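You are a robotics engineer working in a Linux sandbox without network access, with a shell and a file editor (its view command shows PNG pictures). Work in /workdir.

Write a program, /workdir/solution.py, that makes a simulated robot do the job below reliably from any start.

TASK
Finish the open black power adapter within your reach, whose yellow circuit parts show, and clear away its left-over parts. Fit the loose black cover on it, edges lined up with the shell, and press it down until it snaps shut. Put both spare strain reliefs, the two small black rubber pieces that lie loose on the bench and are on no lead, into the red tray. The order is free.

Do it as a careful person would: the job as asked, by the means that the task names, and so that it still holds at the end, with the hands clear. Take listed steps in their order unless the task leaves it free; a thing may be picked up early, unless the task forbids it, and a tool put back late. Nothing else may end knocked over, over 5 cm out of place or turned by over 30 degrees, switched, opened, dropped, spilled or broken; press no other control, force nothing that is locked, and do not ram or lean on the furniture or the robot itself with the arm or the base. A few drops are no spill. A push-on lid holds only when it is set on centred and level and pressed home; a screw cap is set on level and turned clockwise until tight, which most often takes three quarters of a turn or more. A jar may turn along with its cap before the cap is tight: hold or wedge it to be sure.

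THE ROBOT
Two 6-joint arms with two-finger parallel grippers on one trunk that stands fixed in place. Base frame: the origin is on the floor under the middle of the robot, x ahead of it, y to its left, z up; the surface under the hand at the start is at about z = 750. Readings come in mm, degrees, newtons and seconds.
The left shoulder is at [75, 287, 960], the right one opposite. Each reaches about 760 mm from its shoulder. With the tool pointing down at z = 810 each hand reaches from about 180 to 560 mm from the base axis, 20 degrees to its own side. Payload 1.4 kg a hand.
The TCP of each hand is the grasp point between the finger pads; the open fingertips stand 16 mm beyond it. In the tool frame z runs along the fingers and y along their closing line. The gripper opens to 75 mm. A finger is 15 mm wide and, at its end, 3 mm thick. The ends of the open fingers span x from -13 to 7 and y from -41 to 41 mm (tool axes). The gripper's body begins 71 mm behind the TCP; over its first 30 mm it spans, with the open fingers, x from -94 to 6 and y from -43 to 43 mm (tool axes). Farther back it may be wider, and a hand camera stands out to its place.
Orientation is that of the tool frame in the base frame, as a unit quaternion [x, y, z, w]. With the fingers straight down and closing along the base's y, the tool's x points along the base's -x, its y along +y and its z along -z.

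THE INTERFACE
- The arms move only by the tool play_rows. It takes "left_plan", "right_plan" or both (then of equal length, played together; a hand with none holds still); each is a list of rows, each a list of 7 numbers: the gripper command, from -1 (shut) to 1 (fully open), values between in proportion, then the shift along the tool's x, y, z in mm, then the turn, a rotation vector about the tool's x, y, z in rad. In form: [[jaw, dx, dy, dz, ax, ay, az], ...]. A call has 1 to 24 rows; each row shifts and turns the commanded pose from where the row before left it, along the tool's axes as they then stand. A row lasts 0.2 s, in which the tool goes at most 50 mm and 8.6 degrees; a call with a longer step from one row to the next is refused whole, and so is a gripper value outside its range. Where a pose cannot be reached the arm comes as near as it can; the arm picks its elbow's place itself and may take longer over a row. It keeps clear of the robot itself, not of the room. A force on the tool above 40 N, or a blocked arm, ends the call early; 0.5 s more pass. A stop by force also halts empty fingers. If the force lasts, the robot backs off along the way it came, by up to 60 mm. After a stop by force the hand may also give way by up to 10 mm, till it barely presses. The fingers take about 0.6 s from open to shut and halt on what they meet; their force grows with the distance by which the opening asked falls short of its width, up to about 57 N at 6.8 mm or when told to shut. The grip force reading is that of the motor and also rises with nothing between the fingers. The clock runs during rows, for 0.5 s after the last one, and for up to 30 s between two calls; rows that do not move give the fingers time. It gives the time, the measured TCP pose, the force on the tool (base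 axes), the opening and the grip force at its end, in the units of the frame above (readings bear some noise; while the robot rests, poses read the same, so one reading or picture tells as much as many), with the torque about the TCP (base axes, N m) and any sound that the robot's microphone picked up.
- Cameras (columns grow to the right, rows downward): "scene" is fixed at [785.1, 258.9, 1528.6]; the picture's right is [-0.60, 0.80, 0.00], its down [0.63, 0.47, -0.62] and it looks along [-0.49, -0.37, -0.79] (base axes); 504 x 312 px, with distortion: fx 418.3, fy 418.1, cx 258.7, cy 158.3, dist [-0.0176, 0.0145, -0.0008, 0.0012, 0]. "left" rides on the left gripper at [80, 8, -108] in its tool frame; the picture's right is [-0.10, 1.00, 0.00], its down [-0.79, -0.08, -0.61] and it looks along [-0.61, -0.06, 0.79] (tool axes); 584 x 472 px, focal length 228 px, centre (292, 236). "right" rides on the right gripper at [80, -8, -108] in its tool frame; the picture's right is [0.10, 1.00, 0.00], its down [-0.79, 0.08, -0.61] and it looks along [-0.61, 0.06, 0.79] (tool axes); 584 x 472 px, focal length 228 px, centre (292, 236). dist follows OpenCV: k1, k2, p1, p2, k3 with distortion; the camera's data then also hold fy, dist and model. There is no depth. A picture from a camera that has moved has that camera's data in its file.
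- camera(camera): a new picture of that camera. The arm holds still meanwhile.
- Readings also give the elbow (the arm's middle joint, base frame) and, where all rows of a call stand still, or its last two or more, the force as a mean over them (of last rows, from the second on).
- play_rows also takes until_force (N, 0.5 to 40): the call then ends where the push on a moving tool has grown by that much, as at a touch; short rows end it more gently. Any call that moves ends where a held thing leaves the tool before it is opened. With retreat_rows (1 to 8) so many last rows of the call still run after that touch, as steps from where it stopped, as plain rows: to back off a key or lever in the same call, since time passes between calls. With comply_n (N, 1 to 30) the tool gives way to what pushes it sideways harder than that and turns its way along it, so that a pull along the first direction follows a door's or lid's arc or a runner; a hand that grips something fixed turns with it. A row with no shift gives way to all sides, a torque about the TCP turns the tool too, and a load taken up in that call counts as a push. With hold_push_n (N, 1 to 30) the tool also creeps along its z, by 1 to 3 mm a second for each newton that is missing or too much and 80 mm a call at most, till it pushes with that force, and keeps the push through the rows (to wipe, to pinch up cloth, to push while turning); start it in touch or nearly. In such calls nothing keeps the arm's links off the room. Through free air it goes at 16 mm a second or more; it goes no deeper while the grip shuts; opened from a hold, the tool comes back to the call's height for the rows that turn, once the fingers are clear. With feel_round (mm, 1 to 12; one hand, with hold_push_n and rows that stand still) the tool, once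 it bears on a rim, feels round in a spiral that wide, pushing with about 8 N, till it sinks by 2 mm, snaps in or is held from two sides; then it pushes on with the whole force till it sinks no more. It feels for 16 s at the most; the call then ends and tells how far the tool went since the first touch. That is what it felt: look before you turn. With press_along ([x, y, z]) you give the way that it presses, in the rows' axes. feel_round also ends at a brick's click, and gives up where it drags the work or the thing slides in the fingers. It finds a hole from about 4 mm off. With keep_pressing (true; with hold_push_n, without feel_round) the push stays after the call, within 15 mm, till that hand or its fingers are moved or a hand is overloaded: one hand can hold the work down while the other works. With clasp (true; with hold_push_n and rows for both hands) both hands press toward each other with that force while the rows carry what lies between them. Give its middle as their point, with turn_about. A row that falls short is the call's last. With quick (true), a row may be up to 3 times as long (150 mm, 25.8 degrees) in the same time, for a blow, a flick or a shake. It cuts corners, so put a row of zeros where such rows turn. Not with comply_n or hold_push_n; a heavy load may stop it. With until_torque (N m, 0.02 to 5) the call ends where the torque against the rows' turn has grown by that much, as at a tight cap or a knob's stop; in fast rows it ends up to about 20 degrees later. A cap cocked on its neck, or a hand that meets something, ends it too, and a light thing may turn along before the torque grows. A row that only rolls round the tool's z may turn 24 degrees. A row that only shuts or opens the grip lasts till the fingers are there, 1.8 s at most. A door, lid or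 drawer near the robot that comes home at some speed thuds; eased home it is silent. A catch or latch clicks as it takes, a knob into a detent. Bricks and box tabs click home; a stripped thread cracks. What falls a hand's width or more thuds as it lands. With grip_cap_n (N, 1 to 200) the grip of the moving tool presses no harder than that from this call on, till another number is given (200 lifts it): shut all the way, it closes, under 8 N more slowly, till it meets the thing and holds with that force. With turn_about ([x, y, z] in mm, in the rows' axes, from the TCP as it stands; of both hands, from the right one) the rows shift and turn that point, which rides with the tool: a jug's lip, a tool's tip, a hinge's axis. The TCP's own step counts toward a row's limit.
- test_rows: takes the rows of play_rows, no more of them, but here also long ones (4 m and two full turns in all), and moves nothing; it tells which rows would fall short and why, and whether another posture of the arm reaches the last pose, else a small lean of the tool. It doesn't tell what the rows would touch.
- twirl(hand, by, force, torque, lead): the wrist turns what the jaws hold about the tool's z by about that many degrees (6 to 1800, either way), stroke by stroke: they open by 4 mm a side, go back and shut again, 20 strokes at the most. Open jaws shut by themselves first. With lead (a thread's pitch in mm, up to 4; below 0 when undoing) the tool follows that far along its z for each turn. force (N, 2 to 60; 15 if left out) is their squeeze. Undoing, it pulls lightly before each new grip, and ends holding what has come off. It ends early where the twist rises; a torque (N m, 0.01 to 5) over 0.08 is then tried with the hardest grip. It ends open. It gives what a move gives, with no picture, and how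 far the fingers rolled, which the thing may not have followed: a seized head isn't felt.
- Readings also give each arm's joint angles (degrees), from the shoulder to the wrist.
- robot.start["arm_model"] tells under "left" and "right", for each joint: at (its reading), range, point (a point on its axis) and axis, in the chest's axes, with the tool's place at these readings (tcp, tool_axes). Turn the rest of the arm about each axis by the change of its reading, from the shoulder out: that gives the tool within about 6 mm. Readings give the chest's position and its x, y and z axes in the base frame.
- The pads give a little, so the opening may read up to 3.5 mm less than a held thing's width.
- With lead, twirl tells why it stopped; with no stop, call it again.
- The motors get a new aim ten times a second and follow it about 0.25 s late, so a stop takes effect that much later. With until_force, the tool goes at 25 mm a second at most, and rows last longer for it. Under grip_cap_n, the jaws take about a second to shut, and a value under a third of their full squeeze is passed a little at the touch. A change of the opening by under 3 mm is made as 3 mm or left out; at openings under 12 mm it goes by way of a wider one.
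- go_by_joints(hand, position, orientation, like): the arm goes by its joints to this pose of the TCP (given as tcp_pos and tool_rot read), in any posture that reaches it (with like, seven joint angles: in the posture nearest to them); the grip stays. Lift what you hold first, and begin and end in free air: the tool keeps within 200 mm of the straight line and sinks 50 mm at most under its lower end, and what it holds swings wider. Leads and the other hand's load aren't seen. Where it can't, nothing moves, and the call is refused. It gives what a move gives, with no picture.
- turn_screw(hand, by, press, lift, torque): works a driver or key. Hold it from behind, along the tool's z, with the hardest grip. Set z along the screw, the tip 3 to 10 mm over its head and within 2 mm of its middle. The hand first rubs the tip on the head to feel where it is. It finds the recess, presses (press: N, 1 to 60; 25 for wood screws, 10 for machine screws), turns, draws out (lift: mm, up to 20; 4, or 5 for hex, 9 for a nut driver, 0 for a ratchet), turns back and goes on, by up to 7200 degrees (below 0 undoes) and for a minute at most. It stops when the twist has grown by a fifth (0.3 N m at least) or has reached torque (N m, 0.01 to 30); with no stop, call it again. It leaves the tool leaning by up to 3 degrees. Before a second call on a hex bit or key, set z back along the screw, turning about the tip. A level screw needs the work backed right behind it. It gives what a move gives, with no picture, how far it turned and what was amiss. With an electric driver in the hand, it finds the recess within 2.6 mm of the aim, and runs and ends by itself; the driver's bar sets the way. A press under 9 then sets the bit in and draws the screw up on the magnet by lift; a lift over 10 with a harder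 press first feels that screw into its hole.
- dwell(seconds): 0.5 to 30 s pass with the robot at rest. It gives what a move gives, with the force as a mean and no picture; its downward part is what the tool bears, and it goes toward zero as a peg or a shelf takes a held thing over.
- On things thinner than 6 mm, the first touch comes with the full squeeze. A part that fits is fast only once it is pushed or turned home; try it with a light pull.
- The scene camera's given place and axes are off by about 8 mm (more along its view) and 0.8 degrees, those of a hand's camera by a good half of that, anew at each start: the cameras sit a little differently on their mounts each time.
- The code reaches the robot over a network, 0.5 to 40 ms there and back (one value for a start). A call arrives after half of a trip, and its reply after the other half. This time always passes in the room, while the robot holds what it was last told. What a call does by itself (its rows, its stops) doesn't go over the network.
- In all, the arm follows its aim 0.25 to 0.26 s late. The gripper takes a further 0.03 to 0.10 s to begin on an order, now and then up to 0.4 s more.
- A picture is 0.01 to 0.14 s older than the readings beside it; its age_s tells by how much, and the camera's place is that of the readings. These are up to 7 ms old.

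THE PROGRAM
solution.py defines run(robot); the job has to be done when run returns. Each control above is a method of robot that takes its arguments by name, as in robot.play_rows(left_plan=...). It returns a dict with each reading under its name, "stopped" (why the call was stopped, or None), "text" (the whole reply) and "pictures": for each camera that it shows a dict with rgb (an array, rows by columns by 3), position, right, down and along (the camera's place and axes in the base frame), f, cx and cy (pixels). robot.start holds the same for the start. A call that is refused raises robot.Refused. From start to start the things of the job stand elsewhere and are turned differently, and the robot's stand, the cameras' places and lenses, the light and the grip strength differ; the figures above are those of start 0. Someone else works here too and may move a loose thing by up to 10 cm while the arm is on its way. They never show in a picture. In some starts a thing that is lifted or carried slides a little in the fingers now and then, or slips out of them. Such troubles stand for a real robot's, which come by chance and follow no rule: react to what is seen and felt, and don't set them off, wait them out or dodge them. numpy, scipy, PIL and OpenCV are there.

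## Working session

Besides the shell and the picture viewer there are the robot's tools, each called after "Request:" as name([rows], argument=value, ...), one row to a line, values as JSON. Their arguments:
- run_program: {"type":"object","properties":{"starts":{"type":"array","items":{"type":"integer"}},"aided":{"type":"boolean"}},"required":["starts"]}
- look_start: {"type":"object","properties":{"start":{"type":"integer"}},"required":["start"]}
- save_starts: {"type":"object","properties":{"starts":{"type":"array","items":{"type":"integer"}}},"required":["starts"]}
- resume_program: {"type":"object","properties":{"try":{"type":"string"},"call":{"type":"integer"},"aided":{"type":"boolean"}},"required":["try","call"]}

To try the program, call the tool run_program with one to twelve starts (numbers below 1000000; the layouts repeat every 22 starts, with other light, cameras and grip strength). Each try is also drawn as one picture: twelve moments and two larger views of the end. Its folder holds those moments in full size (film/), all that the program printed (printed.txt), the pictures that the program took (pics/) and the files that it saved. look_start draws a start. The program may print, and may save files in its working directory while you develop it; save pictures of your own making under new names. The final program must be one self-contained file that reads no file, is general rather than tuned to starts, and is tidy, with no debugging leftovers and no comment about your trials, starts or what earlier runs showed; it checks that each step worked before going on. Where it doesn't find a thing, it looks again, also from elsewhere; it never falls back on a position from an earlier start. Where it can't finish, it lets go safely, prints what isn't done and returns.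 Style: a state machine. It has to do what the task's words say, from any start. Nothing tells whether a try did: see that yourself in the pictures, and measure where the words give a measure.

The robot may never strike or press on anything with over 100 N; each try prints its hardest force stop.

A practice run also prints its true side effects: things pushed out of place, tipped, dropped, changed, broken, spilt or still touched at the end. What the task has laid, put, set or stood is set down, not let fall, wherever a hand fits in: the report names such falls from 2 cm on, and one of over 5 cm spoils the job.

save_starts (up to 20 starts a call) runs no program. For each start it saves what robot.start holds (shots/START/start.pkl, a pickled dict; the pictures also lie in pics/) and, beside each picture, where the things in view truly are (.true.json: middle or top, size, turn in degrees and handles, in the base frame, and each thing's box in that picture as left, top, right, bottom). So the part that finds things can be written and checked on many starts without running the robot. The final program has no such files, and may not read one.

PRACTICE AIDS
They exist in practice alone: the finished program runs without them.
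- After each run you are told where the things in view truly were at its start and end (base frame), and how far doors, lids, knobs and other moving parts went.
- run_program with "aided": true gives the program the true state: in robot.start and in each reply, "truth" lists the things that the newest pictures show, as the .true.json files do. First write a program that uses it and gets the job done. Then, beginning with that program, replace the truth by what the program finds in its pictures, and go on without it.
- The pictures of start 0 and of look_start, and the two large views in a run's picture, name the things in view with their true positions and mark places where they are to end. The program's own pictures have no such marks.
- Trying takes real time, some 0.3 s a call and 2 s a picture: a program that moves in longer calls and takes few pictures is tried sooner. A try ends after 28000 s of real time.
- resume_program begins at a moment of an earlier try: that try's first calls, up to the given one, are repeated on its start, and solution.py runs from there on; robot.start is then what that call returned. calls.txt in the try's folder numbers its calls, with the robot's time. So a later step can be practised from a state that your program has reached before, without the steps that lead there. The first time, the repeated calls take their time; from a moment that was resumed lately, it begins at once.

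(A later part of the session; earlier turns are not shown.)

Request:
run_program(starts=[45,49,50,55], aided=true)

```text
start 45: the program ran to its end; ended at 449 s after 432 calls; force stops 0; side effects: none; picture: runs/072_start45/film.png
truly, at the start (base frame, mm): closed power adapter middle [524.0, -22.0, 772.0], turned -133.0 degrees; spare strain relief middle [417.0, -7.0, 754.0], turned -98.0 degrees; red reject tray middle [634.0, -153.0, 775.0], turned 42.0 degrees; spare strain relief middle [453.0, -84.0, 760.0], turned 22.0 degrees; white rag middle [256.0, -166.0, 762.0], its own corners [[341.0, -146.0, 760.0], [287.0, -172.0, 753.0], [226.0, -262.0, 758.0], [174.0, -76.0, 742.0]], 49% lying open; output lead middle [455.0, 64.0, 756.0]; strain relief middle [471.0, 6.0, 773.0], turned -133.0 degrees; coiled lead middle [506.0, 144.0, 755.0], turned 47.0 degrees; white rag middle [401.0, -399.0, 764.0], its own corners [[482.0, -363.0, 755.0], [422.0, -388.0, 751.0], [301.0, -458.0, 753.0], [400.0, -277.0, 751.0]], 40% lying open; plug lead middle [531.0, 190.0, 752.0]; adapter cover middle [594.0, 43.0, 765.0], turned -135.0 degrees; barrel plug middle [583.0, 224.0, 755.0], turned -135.0 degrees
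truly, at the end (base frame, mm): closed power adapter middle [536.0, -31.0, 772.0], turned -134.0 degrees; spare strain relief middle [612.0, -171.0, 758.0], turned -76.0 degrees; red reject tray middle [635.0, -153.0, 775.0], turned 42.0 degrees; spare strain relief middle [594.0, -162.0, 758.0], turned 104.0 degrees; white rag middle [256.0, -166.0, 762.0], its own corners [[341.0, -146.0, 760.0], [287.0, -172.0, 753.0], [226.0, -262.0, 758.0], [174.0, -76.0, 742.0]], 49% lying open; white rag middle [401.0, -399.0, 764.0], its own corners [[482.0, -363.0, 755.0], [422.0, -388.0, 751.0], [301.0, -458.0, 753.0], [400.0, -277.0, 751.0]], 40% lying open; desk fan vanes middle [523.0, 646.0, 932.0], turned to -0.0 degrees (shut 0.0, open 180.0); desk fan middle [484.0, 613.0, 879.0], turned 130.0 degrees; strain relief middle [484.0, -2.0, 773.0], turned -136.0 degrees; adapter cover middle [536.0, -31.0, 784.0], turned -134.0 degrees; output lead middle [464.0, 59.0, 756.0]
truly, parts that move: desk fan vanes turns from 0 (shut) to 180 (open) degrees: -0 at the start, -0 to -0 on the way, -0 at the end; desk fan speed dial turns from 0 (shut) to 120 (open) degrees: 0 at the start, 0 to 0 on the way, 0 at the end
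calls 433 pictures 37

start 49: the program ran to its end; ended at 1024 s after 843 calls; force stops 0; side effects: none; picture: runs/072_start49/film.png
truly, at the start (base frame, mm): closed power adapter middle [489.0, 14.0, 772.0], turned -133.0 degrees; spare strain relief middle [335.0, 89.0, 754.0], turned 6.0 degrees; red reject tray middle [539.0, -195.0, 775.0], turned -143.0 degrees; spare strain relief middle [477.0, -96.0, 760.0], turned -51.0 degrees; white rag middle [220.0, -131.0, 762.0], its own corners [[306.0, -111.0, 760.0], [252.0, -137.0, 753.0], [191.0, -226.0, 758.0], [138.0, -41.0, 742.0]], 49% lying open; output lead middle [420.0, 99.0, 756.0]; strain relief middle [435.0, 41.0, 773.0], turned -133.0 degrees; coiled lead middle [471.0, 180.0, 755.0], turned 47.0 degrees; plug lead middle [496.0, 226.0, 752.0]; white rag middle [366.0, -364.0, 764.0], its own corners [[446.0, -328.0, 755.0], [387.0, -353.0, 751.0], [265.0, -423.0, 753.0], [365.0, -242.0, 751.0]], 40% lying open; adapter cover middle [559.0, 78.0, 765.0], turned -135.0 degrees; barrel plug middle [547.0, 260.0, 755.0], turned -135.0 degrees
truly, at the end (base frame, mm): closed power adapter middle [494.0, 10.0, 772.0], turned -135.0 degrees; spare strain relief middle [335.0, 89.0, 754.0], turned 6.0 degrees; red reject tray middle [539.0, -196.0, 775.0], turned -143.0 degrees; spare strain relief middle [521.0, -212.0, 758.0], turned -80.0 degrees; white rag middle [366.0, -364.0, 764.0], its own corners [[446.0, -328.0, 755.0], [387.0, -353.0, 751.0], [265.0, -423.0, 753.0], [365.0, -242.0, 751.0]], 40% lying open; white rag middle [220.0, -131.0, 762.0], its own corners [[306.0, -111.0, 760.0], [252.0, -137.0, 753.0], [191.0, -226.0, 758.0], [138.0, -41.0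, 742.0]], 49% lying open; adapter cover middle [494.0, 10.0, 784.0], turned -135.0 degrees; strain relief middle [442.0, 39.0, 773.0], turned -133.0 degrees; plug lead middle [496.0, 226.0, 752.0]; coiled lead middle [471.0, 180.0, 755.0], turned 47.0 degrees; barrel plug middle [547.0, 260.0, 755.0], turned -135.0 degrees; output lead middle [423.0, 97.0, 756.0]
truly, parts that move: desk fan vanes turns from 0 (shut) to 180 (open) degrees: -0 at the start, -0 to -0 on the way, -0 at the end; desk fan speed dial turns from 0 (shut) to 120 (open) degrees: 0 at the start, 0 to 0 on the way, 0 at the end
Not done: 1 of the 2 spare strain reliefs lie in the tray.
calls 844 pictures 313

start 50: the program ran to its end; ended at 562 s after 585 calls; force stops 1, the hardest at 40 N; side effects: none; picture: runs/072_start50/film.png
truly, at the start (base frame, mm): closed power adapter middle [489.0, 84.0, 772.0], turned -133.0 degrees; spare strain relief middle [359.0, 197.0, 754.0], turned 35.0 degrees; red reject tray middle [586.0, -67.0, 775.0], turned -144.0 degrees; spare strain relief middle [452.0, -46.0, 760.0], turned -60.0 degrees; white rag middle [220.0, -60.0, 762.0], its own corners [[306.0, -40.0, 760.0], [252.0, -66.0, 753.0], [191.0, -156.0, 758.0], [138.0, 30.0, 742.0]], 49% lying open; output lead middle [419.0, 170.0, 756.0]; strain relief middle [435.0, 112.0, 773.0], turned -133.0 degrees; white rag middle [366.0, -293.0, 764.0], its own corners [[446.0, -257.0, 755.0], [387.0, -282.0, 751.0], [265.0, -352.0, 753.0], [365.0, -171.0, 751.0]], 40% lying open; coiled lead middle [471.0, 250.0, 755.0], turned 47.0 degrees; plug lead middle [496.0, 296.0, 752.0]; adapter cover middle [559.0, 149.0, 765.0], turned -135.0 degrees; barrel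 plug middle [547.0, 330.0, 755.0], turned -135.0 degrees
truly, at the end (base frame, mm): closed power adapter middle [495.0, 81.0, 772.0], turned -133.0 degrees; red reject tray middle [591.0, -67.0, 775.0], turned -143.0 degrees; spare strain relief middle [573.0, -84.0, 758.0], turned -66.0 degrees; white rag middle [366.0, -293.0, 764.0], its own corners [[446.0, -257.0, 755.0], [387.0, -282.0, 751.0], [265.0, -352.0, 753.0], [365.0, -171.0, 751.0]], 40% lying open; white rag middle [220.0, -60.0, 762.0], its own corners [[306.0, -40.0, 760.0], [252.0, -66.0, 753.0], [191.0, -156.0, 758.0], [138.0, 30.0, 742.0]], 49% lying open; plug lead middle [496.0, 296.0, 752.0]; coiled lead middle [471.0, 250.0, 755.0], turned 47.0 degrees; desk fan middle [449.0, 719.0, 879.0], turned 130.0 degrees; blue parts bin middle [502.0, -502.0, 1285.0], turned -135.0 degrees; barrel plug middle [547.0, 330.0, 755.0], turned -135.0 degrees; output lead middle [423.0, 168.0, 756.0]; adapter cover middle [495.0, 81.0, 784.0], turned -133.0 degrees
truly, parts that move: desk fan vanes turns from 0 (shut) to 180 (open) degrees: -0 at the start, -0 to -0 on the way, -0 at the end
calls 586 pictures 61

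start 55: the program ran to its end; ended at 1365 s after 1221 calls; force stops 0; side effects: none; picture: runs/072_start55/film.png
truly, at the start (base frame, mm): closed power adapter middle [489.0, 84.0, 772.0], turned -133.0 degrees; spare strain relief middle [290.0, 85.0, 754.0], turned -105.0 degrees; red reject tray middle [573.0, -78.0, 775.0], turned -135.0 degrees; spare strain relief middle [517.0, 6.0, 760.0], turned -67.0 degrees; white rag middle [220.0, -60.0, 762.0], its own corners [[306.0, -40.0, 760.0], [252.0, -66.0, 753.0], [191.0, -156.0, 758.0], [138.0, 30.0, 742.0]], 49% lying open; output lead middle [420.0, 169.0, 756.0]; strain relief middle [435.0, 112.0, 773.0], turned -133.0 degrees; coiled lead middle [471.0, 250.0, 755.0], turned 47.0 degrees; white rag middle [366.0, -293.0, 764.0], its own corners [[446.0, -257.0, 755.0], [386.0, -282.0, 751.0], [265.0, -352.0, 753.0], [365.0, -171.0, 751.0]], 40% lying open; plug lead middle [496.0, 296.0, 752.0]; adapter cover middle [559.0, 148.0, 765.0], turned -135.0 degrees; barrel plug middle [547.0, 330.0, 755.0], turned -135.0 degrees
truly, at the end (base frame, mm): closed power adapter middle [494.0, 77.0, 772.0], turned -135.0 degrees; spare strain relief middle [559.0, -94.0, 758.0], turned -66.0 degrees; red reject tray middle [573.0, -78.0, 775.0], turned -135.0 degrees; spare strain relief middle [517.0, 6.0, 760.0], turned -67.0 degrees; white rag middle [366.0, -293.0, 764.0], its own corners [[446.0, -257.0, 755.0], [386.0, -282.0, 751.0], [265.0, -352.0, 753.0], [365.0, -171.0, 751.0]], 40% lying open; white rag middle [220.0, -60.0, 762.0], its own corners [[306.0, -40.0, 760.0], [252.0, -66.0, 753.0], [191.0, -156.0, 758.0], [138.0, 30.0, 742.0]], 49% lying open;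 plug lead middle [496.0, 296.0, 752.0]; coiled lead middle [471.0, 250.0, 755.0], turned 47.0 degrees; barrel plug middle [547.0, 330.0, 755.0], turned -135.0 degrees; output lead middle [425.0, 167.0, 756.0]; adapter cover middle [494.0, 77.0, 784.0], turned -135.0 degrees; strain relief middle [442.0, 106.0, 773.0], turned -136.0 degrees
truly, parts that move: desk fan vanes turns from 0 (shut) to 180 (open) degrees: -0 at the start, -0 to -0 on the way, -0 at the end
Not done: 1 of the 2 spare strain reliefs lie in the tray.
calls 1222 pictures 372
```

```bash
cd /workdir; ls; wc -l src/*.py; cat dev/tr.sh; ls runs 2>/dev/null | tail; ls -d 07* 2>/dev/null
```

```text
__pycache__
dev
pics
runs
shots
solution.py
src
start0
view
  167 src/a_base.py
  368 src/b_vision.py
  310 src/c_arm.py
  128 src/d_things.py
  161 src/e_reliefs.py
  486 src/f_job.py
 1620 total
#!/bin/bash
# short trace
cut -c1-${W:-150} /workdir/runs/$1/trace.txt | awk '/below True/{l=$0; n++; next} /^  no (shell|cover)/{m++; next} {if(l!=""){print l " (" n ")"; l=""; n=0} if(m){print "  (" m " misses)"; m=0} print}' | grep -v "^  shell (\|^  mount" | head -${2:-70}
066_start50
067_start50
068_start45
069_start50
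070_start50
071_start45
072_start45
072_start49
072_start50
072_start55
```

```bash
cd /workdir; cat src/a_base.py src/b_vision.py
```

```text
"""Close the open power adapter and put both spare strain reliefs into the red tray.

All geometry is reckoned in the bench frame: x runs across the bench, away from
the robot, from the middle of the groove; y runs along the bench, from straight
ahead of the robot; z is the height over the floor. Lengths are in mm and angles in degrees.

The arms' readings are some way off the truth, so every picture is first placed
by the bench's long edges, and the fingertips in it tell where the hand is.
"""
from collections import Counter

import cv2
import numpy as np
from numpy.linalg import inv, norm
from scipy.spatial.transform import Rotation


# ---------------------------------------------------------------- geometry

def frame(rotation, position):
    pose = np.eye(4)
    pose[:3, :3] = rotation
    pose[:3, 3] = position
    return pose


def turn(rotvec):
    return Rotation.from_rotvec(rotvec, degrees=True).as_matrix()


def flat(x, y, z, yaw):
    """A level pose."""
    return frame(turn([0, 0, yaw]), [x, y, z])


def apply(pose, points):
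    return np.asarray(points, float) @ pose[:3, :3].T + pose[:3, 3]


def nudged(pose, step):
    """The pose shifted by step[:3] and turned about its origin by step[3:]."""
    return frame(turn(step[3:]) @ pose[:3, :3], pose[:3, 3] + step[:3])


def raised(pose, height):
    return frame(pose[:3, :3], pose[:3, 3] + [0, 0, height])


def backed(pose, distance):
    """A tool pose drawn back along the fingers."""
    return frame(pose[:3, :3], pose[:3, 3] - distance * pose[:3, 2])


def between(a, b):
    """The step that nudges pose a into pose b."""
    rotation = Rotation.from_matrix(b[:3, :3] @ a[:3, :3].T)
    return np.r_[b[:3, 3] - a[:3, 3], rotation.as_rotvec(degrees=True)]


def yaw_of(pose):
    return np.degrees(np.arctan2(pose[1, 0], pose[0, 0]))


def tilt_of(pose):
    return np.degrees(np.arccos(min(abs(pose[2, 2]), 1.0)))


def wrapped(angle, period=360):
    return (angle + period / 2) % period - period / 2


def pointing(yaw, lean=0.0, roll=0.0):
    """Tool axes: fingers down, the camera looking toward yaw, the tips leant that way."""
    return turn([0, 0, yaw]) @ turn([roll, 0, 0]) @ turn([0, -lean, 0]) @ np.diag([-1.0, 1, -1])


def rounded_box(length, width, radius, rings):
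    """Points of a box with round corners; rings are (height, inset) pairs."""
    points = []
    for height, inset in rings:
        for quarter, (sx, sy) in enumerate(((1, 1), (-1, 1), (-1, -1), (1, -1))):
            angle = np.linspace(0, np.pi / 2, 7) + quarter * np.pi / 2
            points.append(np.c_[sx * (length / 2 - radius) + (radius - inset) * np.cos(angle),
                                sy * (width / 2 - radius) + (radius - inset) * np.sin(angle),
                                np.full(7, height)])
    return np.vstack(points)


def box(xs, ys, zs):
    return np.array([(x, y, z) for x in xs for y in ys for z in zs], float)


# ------------------------------------------------------------ known shapes

BENCH_Z, BOARD_Z, GROOVE_Z = 750.0, 756.0, 749.0
BENCH_EDGE, TRIM_EDGE, BOARDS_NEAR, GROOVE_HALF, BOARDS_FAR = -200.0, -170.5, -66.0, 13.2, 74.2
# The long edges of the wood: x, z and the side on which the wood lies.
BENCH_LINES = np.array([(TRIM_EDGE, BENCH_Z - 0.6, 1), (BOARDS_NEAR, BOARD_Z - 0.6, 1),
                        (-GROOVE_HALF, BOARD_Z, -1), (GROOVE_HALF, BOARD_Z, 1),
                        (BOARDS_FAR, BOARD_Z, -1)])

BOARD_COLOUR = np.array([190.0, 143, 82])

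CASE_LENGTH, CASE_WIDTH = 104.0, 58.0
COVER_HEIGHT, SHELL_HEIGHT, PARTS_HEIGHT = 19.0, 17.0, 33.0
SHUT_HEIGHT = 18.3      # of the cover's edge over the shell's foot
COVER = rounded_box(CASE_LENGTH, CASE_WIDTH, 6.0, [(0, 0), (15.3, 0), (17.2, 0.5), (18.6, 1.9), (19.1, 3.8)])
SHELL = rounded_box(CASE_LENGTH, CASE_WIDTH, 6.2, [(0, 2.4), (0.3, 1.2), (1.2, 0.3), (2.4, 0), (SHELL_HEIGHT, 0)])
CLOSED_ADAPTER = np.vstack([SHELL, COVER + [0, 0, SHUT_HEIGHT + 1]])
OPEN_ADAPTER = rounded_box(CASE_LENGTH, CASE_WIDTH, 6, [(0, 0), (PARTS_HEIGHT, 0)])

TRANSFORMER, LEAD_EXIT, NEAR_RIM = (-8.0, 2.0), -17.0, -51.05      # in the shell, whose x points away from the lead

TRAY_RIM_Z, TRAY_FLOOR_Z = 800.0, 752.5
TRAY = rounded_box(208, 158, 14, [(0, 16), (47, 8), (47, 0), (50, 0)])
TRAY_FLOOR = np.array([88.0, 63])      # half its length and width

# A strain relief about its middle, lying on its side; x points to its thin end.
RELIEF = np.array([(x, radius * np.cos(angle), radius * np.sin(angle) - 0.1 * x)
                   for x, radius in ((-10.3, 5.0), (-5.5, 5.0), (10.3, 2.3))
                   for angle in np.radians(range(0, 360, 20))])
RELIEF_HEIGHT = 4.0

FULL_OPENING, TIP_Z = 75.0, 16.0


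def tip_at(place, lean, aside=0.0):
    """The tool pose whose fingers lean along a place's x, their lowest corners level with it and to either side."""
    return place @ frame(pointing(0, lean), [0, aside, 0]) @ flat(-6, 0, -TIP_Z, 0)


def fingertip(opening, side):
    """The last 14 mm of a finger, in the tool frame."""
    return np.vstack([box((6, -4.6 - 0.8 * back), side * (opening / 2 + np.array([0, 2.6 + 0.18 * back])),
                          [TIP_Z - back]) for back in (0, 14)])


def hand_parts(opening):
    """Convex parts that together enclose the hand, in the tool frame."""
    parts = [box((8, -94), (-opening / 2 - 30, opening / 2 + 30), (-66, -140)),
             box((8, -94), (-50, 50), (-68, -140))]
    for side in (1, -1):
        root = box((6, -75), side * (opening / 2 + np.array([0, 28])), [-66])
        parts.append(np.vstack([fingertip(opening, side), root]))
    return parts


def hand_points(opening):
    """Points on the fingers, on their way shut, on the hand's body and on its camera, in the tool frame."""
    points = [box((8, -45, -94), (-45, 0, 45), [-68]), box((60, 80, 105), (-25, 0, 25), [-92])]
    for back in (0, 3, 6, 12, 20, 30, 45, 62):
        halves = np.linspace(2, opening / 2 + 2.6 + 0.25 * back, 5)
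        points.append(box(np.linspace(6, -4.6 - 0.8 * back, 5), np.r_[halves, -halves], [TIP_Z - back]))
    return np.vstack(points)


def surface_height(x):
    x = np.asarray(x, float)
    height = np.where((x > BOARDS_NEAR) & (x < BOARDS_FAR), BOARD_Z, BENCH_Z)
    return np.where(abs(x) < GROOVE_HALF, GROOVE_Z, height)



def ground_under(case):
    """The height at which a case lies on the bench."""
    return surface_height(case[0, 3] + np.linspace(-30, 30, 7)).max()

# ---------------------------------------------------------------- pictures

def sample(image, pixels):
    pixels = np.asarray(pixels, np.float32)
    grid = pixels.reshape(-1, pixels.shape[-2], 2)
    values = cv2.remap(image, grid[..., 0], grid[..., 1], cv2.INTER_LINEAR, borderMode=cv2.BORDER_REPLICATE)
    return values.reshape(pixels.shape[:-1] + image.shape[2:])


def disk(size):
    return cv2.getStructuringElement(cv2.MORPH_ELLIPSE, (size, size))


def grown(mask, margin):
    return cv2.dilate(mask.astype(np.uint8), disk(2 * margin + 1)) > 0


def opened(mask, size):
    return cv2.morphologyEx(mask.astype(np.uint8), cv2.MORPH_OPEN, disk(size)) > 0


def closed(mask, size):
    return cv2.morphologyEx(mask.astype(np.uint8), cv2.MORPH_CLOSE, disk(size)) > 0


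def ramp(value, low, high):
    return np.clip((value - low) / (high - low), 0, 1)


def woodiness(rgb):
    r, g, b = np.moveaxis(rgb, -1, 0) + 1
    hue = (g - b) / np.maximum(r - b, 1)
    return ramp((r - b) / (r + b), 0.06, 0.14) * ramp(hue, 0.2, 0.3) * ramp(hue, 0.95, 0.85) * ramp(r, 50, 70)


def redness(rgb):
    r, g, b = np.moveaxis(rgb, -1, 0)
    return ramp((r - np.maximum(1.3 * g, b)) / (r + 20), 0.15, 0.35)


def white_balance(picture):
    """The gains that undo a camera's colour cast: the commonest colour in a view of the room is grey."""
    colours = cv2.GaussianBlur(np.float32(picture["rgb"]), (0, 0), 1.5).reshape(-1, 3)
    colours = np.log(colours[(colours.min(axis=1) > 15) & (colours.max(axis=1) < 250)])
    bins = np.arange(-1.215, 1.22, 0.03)
    counts = np.histogram2d(colours[:, 0] - colours[:, 1], colours[:, 2] - colours[:, 1], bins)[0]
    red, blue = bins[list(np.unravel_index(cv2.GaussianBlur(counts, (0, 0), 1).argmax(), counts.shape))] + 0.015
    return np.exp([-red, 0, 0.04 - blue])


class View:
    """A picture, the pose of its camera, and the pixels that the hand hides."""

    def __init__(self, picture, gains=1.0):
        self.rgb = np.float32(picture["rgb"] * gains)
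        glaring = picture["rgb"][..., 2] > 252
        self.rgb[glaring] = self.rgb[glaring].max(axis=1, keepdims=True)
        self.regain(1)
        self.focal = picture["f"]
        self.centre = np.array([picture["cx"], picture["cy"]]) - 0.5
        axes = np.array([picture["right"], picture["down"], picture["along"]], float).T
        self.pose = frame(Rotation.from_matrix(axes).as_matrix(), picture["position"])
        self.hidden = np.zeros(self.rgb.shape[:2], np.uint8)
        self.near_tray = grown(opened(redness(self.rgb) > 0.5, 7), 7)
        self.placed = False

    def regain(self, gains):
        self.rgb = np.float32(self.rgb * gains)
        r, g, b = np.moveaxis(self.rgb, -1, 0)
        self.warmth = r - b
        # Low on black things alone, also where they shine.
        self.lightness = 0.65 * (r + np.maximum(r - b, 0) + np.maximum(2 * g - r - b, 0))

    @property
    def middle(self):
        """The y along the bench about which the camera sees it."""
        eye, axis = self.pose[:3, 3], self.pose[:3, 2]
        return np.clip(eye[1] + axis[1] * (eye[2] - BOARD_Z) / max(-axis[2], 0.5), -150, 150)

    def balance(self):
        """Give the boards their usual colour."""
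        spots = box((-55, -40, -25, 25, 45, 65), self.middle + np.arange(-300, 300, 10), [BOARD_Z])
        pixels = self.project(spots)
        colours = sample(self.rgb, pixels)[self.shows(pixels)]
        colours = colours[woodiness(colours) > 0.5]
        if len(colours) > 20:
            self.regain(BOARD_COLOUR / np.median(colours, axis=0))

    def project(self, points, pose=None):
        pose = self.pose if pose is None else pose
        local = (points - pose[:3, 3]) @ pose[:3, :3]
        return self.focal * local[..., :2] / np.maximum(local[..., 2:], 1.0) + self.centre

    def rays(self, pixels):
        return np.c_[(pixels - self.centre) / self.focal, np.ones(len(pixels))] @ self.pose[:3, :3].T

    def silhouette(self, points, margin=0):
        """Mask of a convex thing, grown by margin pixels."""
        mask = np.zeros_like(self.hidden)
        pixels = np.clip(self.project(points), -5000, 5000)
        cv2.fillConvexPoly(mask, cv2.convexHull(np.round(pixels).astype(np.int32)), 1)
        return cv2.dilate(mask, disk(2 * margin + 1)) if margin else mask

    def shows(self, pixels, also_hidden=0):
        rows, columns = self.hidden.shape
        u, v = np.moveaxis(np.round(np.clip(pixels, -9, 9999)).astype(int), -1, 0)
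        inside = (u > 2) & (u < columns - 3) & (v > 2) & (v < rows - 3)
        hidden = self.hidden | also_hidden
        return inside & (hidden[np.clip(v, 0, rows - 1), np.clip(u, 0, columns - 1)] == 0)

    def downward_pixels(self):
        """A thin grid of the free pixels that look down, and their rays."""
        rows, columns = self.hidden.shape
        pixels = np.mgrid[6:columns:7, 6:rows:6].reshape(2, -1).T
        rays = self.rays(pixels)
        keep = self.shows(pixels, self.near_tray) & (rays[:, 2] < -0.3 * norm(rays, axis=1))
        return pixels[keep], rays[keep]


class TopView:
    """A picture redrawn on a level plane, one pixel a mm; rows run along x."""

    def __init__(self, view, height, xs=(-220, 220), ys=(-400, 330)):
        self.origin, self.height, self.eye = np.array([xs[0], ys[0]]), height, view.pose[:3, 3]
        self.x, self.y = np.mgrid[xs[0]:xs[1], ys[0]:ys[1]]
        points = np.dstack([self.x, self.y, np.full(self.x.shape, height)])
        self.pixels = view.project(points)
        self.distance = norm(points - self.eye, axis=2)
        self.valid = view.shows(self.pixels) & (self.eye[2] - height > 0.3 * self.distance)
        self.rgb = sample(view.rgb, self.pixels)

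    def at_height(self, points, height):
        """Where the lines of sight through these points come to that height."""
        return self.eye + (points - self.eye) * (height - self.eye[2]) / (points[..., 2:] - self.eye[2])

    def behind(self, image, points):
        """The values of an image of this plane where these points show in it."""
        return sample(np.float32(image), (self.at_height(points, self.height)[..., :2] - self.origin)[..., ::-1])

    def blobs(self, mask):
        """The points (x, y) of each connected part of the mask, the largest first."""
        count, labels = cv2.connectedComponents((mask & self.valid).astype(np.uint8))
        cells = np.argwhere(labels)
        owner = labels[cells[:, 0], cells[:, 1]]
        return sorted((cells[owner == k] + self.origin for k in range(1, count)), key=len, reverse=True)


# ----------------------------------------------------------- model fitting

GLOW = 0.2      # pixels by which a bright ground eats into a dark thing


def search(score, spread, rounds=10, count=250):
    """The step, of about that spread, with the highest score (cross-entropy method)."""
    random = np.random.default_rng(0)
    spread = np.asarray(spread, float)
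    mean, shape = np.zeros(len(spread)), np.eye(len(spread))
    for _ in range(rounds):
        trials = random.multivariate_normal(mean, shape, count)
        best = trials[np.argsort(-score(trials * spread))[:count // 10]]
        shape = 0.7 * (best - mean).T @ (best - mean) / len(best) + 0.15 * shape
        mean = best.mean(axis=0)
    return mean * spread


def robust_fit(residuals, step, spread, scale):
    """Gauss-Newton on residuals in pixels, with a prior of that spread about zero."""
    free = np.flatnonzero(spread)
    prior = (1.5 / np.asarray(spread, float)[free]) ** 2
    step = np.array(step, float)
    for _ in range(4):
        error = residuals(step)
        slope = np.stack([residuals(step + 1e-3 * np.eye(len(step))[k]) - error for k in free], axis=1) / 1e-3
        weighted = slope.T / (1 + (error / scale) ** 2) ** 2
        step[free] -= np.linalg.solve(weighted @ slope + np.diag(prior), weighted @ error + prior * step[free])
    return step


def steepest_rise(image, pixels, normals, reach):
    """Where the image rises most along each normal, and by how much."""
    if not len(pixels):
        return pixels, np.zeros(0)
    offsets = np.arange(-reach - 1.5, reach + 1.6, 0.5)
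    lines = pixels[:, None] + offsets[:, None] * normals[:, None]
    across = (normals[:, ::-1] * [-1, 1])[:, None]
    profile = sum(sample(image, lines + k * across) for k in (-1, 0, 1)) / 3
    rise, offsets = profile[:, 4:] - profile[:, :-4], offsets[3:-3]
    peak = np.argmax(rise[:, 1:-1] * (1 - 0.3 * (offsets / reach) ** 2), axis=1)
    before, top, after = (rise[np.arange(len(peak)), peak + k] for k in range(3))
    shift = offsets[peak] + 0.5 * np.clip(0.5 * (before - after) / np.minimum(before - 2 * top + after, -1e-6), -1, 1)
    return pixels + shift[:, None] * normals, top


def outline(view, shape, pose, spacing=1.5):
    """Points of a convex shape that lie on its outline in the view, and the outward normals."""
    pixels = view.project(apply(pose, shape))
    first = cv2.convexHull(pixels.astype(np.float32), returnPoints=False)[:, 0]
    second = np.roll(first, -1)
    sides = pixels[second] - pixels[first]
    ends = np.r_[0, np.cumsum(norm(sides, axis=1))]
    places = np.linspace(0, ends[-1], int(np.clip(ends[-1] / spacing, 3, 400)), endpoint=False)
    side = np.searchsorted(ends, places, "right") - 1
    length = np.diff(ends)[side, None]
    share = (places - ends[side])[:, None] / length
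    normals = sides[side, ::-1] * [1, -1] / length
    normals *= np.sign(np.sum(normals * (pixels[first[side]] - pixels.mean(axis=0))))
    return shape[first[side]] * (1 - share) + shape[second[side]] * share, normals


def align_outline(view, image, points, normals, pose, spread):
    """Coarse: the pose near the given one at which the image is brighter just outside the outline."""
    soft = cv2.GaussianBlur(image, (0, 0), 1.2)
    arms = points @ pose[:3, :3].T

    def contrast(steps):
        pixels = view.project(arms @ turn(steps[:, 3:]).transpose(0, 2, 1) + pose[:3, 3] + steps[:, None, :3])
        rise = sample(soft, pixels + 2 * normals) - sample(soft, pixels - 2 * normals)
        return np.clip(rise, -30, 70).mean(axis=1)

    return nudged(pose, search(contrast, spread))


def line_normals(view, points, along, toward):
    """The pixels of points on lines that run along one direction, and their normals toward another."""
    pixels = view.project(points)
    normals = (view.project(points + along) - pixels)[:, ::-1] * [-1, 1]
    normals /= norm(normals, axis=1)[:, None] + 1e-9
    return pixels, normals * np.sign(np.sum(normals * (view.project(points + toward) - pixels), axis=1))[:, None]


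def fit_shape(view, shape, pose, spread, coarse=None, hidden=0, image=None):
    """Fit a dark convex thing by its outline; gives its pose and the share of its visible outline that lies on an edge."""
    image = view.lightness if image is None else image

    def visible_outline(at):
        points, normals = outline(view, shape, at)
        seen = view.shows(view.project(apply(at, points)), hidden)
        return points[seen], normals[seen]

    if len(visible_outline(pose)[0]) < 12:
        return pose, 0.0
    if coarse is not None:
        pose = align_outline(view, image, *visible_outline(pose), pose, coarse)
    step = np.zeros(6)
    for reach in (4, 2.5, 2):
        points, normals = visible_outline(nudged(pose, step))
        edges, rise = steepest_rise(image, view.project(apply(nudged(pose, step), points)), normals, reach)
        clear = rise > 18
        if clear.sum() < 12:
            return pose, 0.0

        def residuals(trial):
            pixels = view.project(apply(nudged(pose, trial), points[clear]))
            return np.sum((pixels - edges[clear]) * normals[clear], axis=1) - GLOW

        step = robust_fit(residuals, step, spread, reach / 2.5)
    return nudged(pose, step), np.sum(abs(residuals(step)) < 1) / len(points)


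# --------------------------------------------------------------- the bench

def wood_layout(x):
    """Weights for where the bench shows wood and where it does not."""
    return 1.0 * ((x > TRIM_EDGE) & (x < BOARDS_FAR)) - 2.5 * (abs(x) < GROOVE_HALF)


def bench_match(view, yaw):
    """How well the wood in a view fits a bench turned by yaw, and that bench's distance."""
    pixels, rays = view.downward_pixels()
    spots = view.pose[:2, 3] + rays[:, :2] * (BOARD_Z - view.pose[2, 3]) / rays[:, 2:]
    votes = (woodiness(view.rgb[pixels[:, 1], pixels[:, 0]]) - 0.4) * (norm(spots, axis=1) < 800)
    bins = np.arange(-800, 801, 4)
    profile = np.histogram(spots @ turn([0, 0, yaw])[:2, 0], bins, weights=votes)[0]
    match = np.correlate(profile, wood_layout(np.arange(-200, 201, 4)), "same")
    return match.max(), bins[match.argmax()] + 2


def find_bench(scene, hand_views):
    """The bench frame in the base frame, roughly, from pictures placed in the base frame."""
    yaw = max(np.arange(-70, 70, 1.0), key=lambda angle: bench_match(scene, angle)[0])
    distance = np.median([bench_match(view, yaw)[1] for view in [scene] + hand_views])
    return flat(distance / np.cos(np.radians(yaw)), 0, 0, yaw)


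def align_bench(view, tool, mount, spread):
    """Coarse: the tool pose near the given one at which the wood lies where it should."""
    view.pose = tool @ mount
    pixels, rays = view.downward_pixels()
    votes = woodiness(view.rgb[pixels[:, 1], pixels[:, 0]]) - 0.4
    lever = view.pose[:3, 3] - tool[:3, 3]

    def agreement(steps):
        turns = turn(steps[:, 3:])
        eyes = tool[:3, 3] + steps[:, :3] + turns @ lever
        x = eyes[:, :1] + (BOARD_Z - 2 - eyes[:, 2:]) * (turns[:, 0] @ rays.T) / (turns[:, 2] @ rays.T)
        return wood_layout(x) @ votes - np.sum((steps / np.maximum(spread, 1e-9)) ** 2, axis=1)

    return nudged(tool, search(agreement, spread, rounds=12))


def bench_edges(view, reach):
    """Edge points for the bench's lines: line numbers, model points, pixels, normals; and how many were tried."""
    along = view.middle + 120 * np.sinh(np.linspace(-2, 2, 160))
    lines = np.repeat(np.arange(len(BENCH_LINES)), len(along))
    x, z, side = BENCH_LINES[lines].T
    points = np.c_[x, np.tile(along, len(BENCH_LINES)), z]
    pixels, normals = line_normals(view, points, [0, 1, 0], side[:, None] * [1, 0, 0])
    seen = view.shows(pixels, view.near_tray) & (apply(inv(view.pose), points)[:, 2] > 20)
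    # The boards' near edge is marked by their white face, which shows from the front alone.
    seen &= (x != BOARDS_NEAR) | (view.pose[0, 3] < BOARDS_NEAR - 30)
    edges, rise = steepest_rise(view.warmth, pixels[seen], normals[seen], reach)
    clear = rise > 12
    return lines[seen][clear], points[seen][clear], edges[clear], normals[seen][clear], seen.sum()


def fit_bench(view, tool, mount, spread):
    """Fit the tool pose to the bench's edges; gives it and the share of them that agree."""
    step = np.zeros(6)
    for reach in (7, 4, 2, 2):
        view.pose = nudged(tool, step) @ mount
        lines, points, edges, normals, tried = bench_edges(view, reach)
        if len(lines) < 30:
            return tool, 0.0

        def residuals(trial):
            return np.sum((view.project(points, nudged(tool, trial) @ mount) - edges) * normals, axis=1)

        step = robust_fit(residuals, step, spread, reach / 2.5)
    agreeing = np.bincount(lines[abs(residuals(step)) < 0.8], minlength=len(BENCH_LINES))
    return nudged(tool, step), agreeing.sum() / tried if np.sum(agreeing >= 8) >= 3 else 0.0


def scene_view(picture, bench):
    """A picture of the fixed camera, placed by the bench's edges."""
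    view = View(picture)
    lens = np.array([[picture["f"], 0, view.centre[0]], [0, picture["fy"], view.centre[1]], [0, 0, 1]])
    view = View({**picture, "rgb": cv2.undistort(picture["rgb"], lens, np.asarray(picture["dist"], float))},
                white_balance(picture))
    spread, fixed = np.array([14, 0, 4, 0.5, 0.5, 0.8]), np.eye(4)
    view.pose = fit_bench(view, align_bench(view, inv(bench) @ view.pose, fixed, spread), fixed, spread)[0]
    view.balance()
    return view


def fit_mount(views, mount, opening):
    """The camera's true pose on the hand, from the fingertips in pictures at that opening."""
    view = views[0]
    # The fingers stay dark in all the pictures while what lies behind them changes.
    image = np.max([other.lightness for other in views], axis=0)
    kept, view.pose = view.pose, mount
    tips = [outline(view, fingertip(opening, side), np.eye(4), 1.0) for side in (1, -1)]
    points, normals = (np.vstack(part) for part in zip(*tips))
    points, normals = points[points[:, 2] > 4], normals[points[:, 2] > 4]
    spread = np.array([5, 5, 7, 0, 0, 0])
    step = between(np.eye(4), align_outline(view, image, points, normals, np.eye(4), spread))
    for reach in (3, 2):
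        edges, rise = steepest_rise(image, view.project(points + step[:3]), normals, reach)

        def residuals(trial):
            return np.sum((view.project(points + trial[:3]) - edges) * normals, axis=1) * (rise > 25)

        step = robust_fit(residuals, step, spread, reach / 2.5)
    good = (abs(residuals(step)) < 1) & (rise > 25)
    view.pose = kept
    support = min(good[points[:, 1] > 0].mean(), good[points[:, 1] < 0].mean())
    return frame(mount[:3, :3], mount[:3, 3] - step[:3]), support
```

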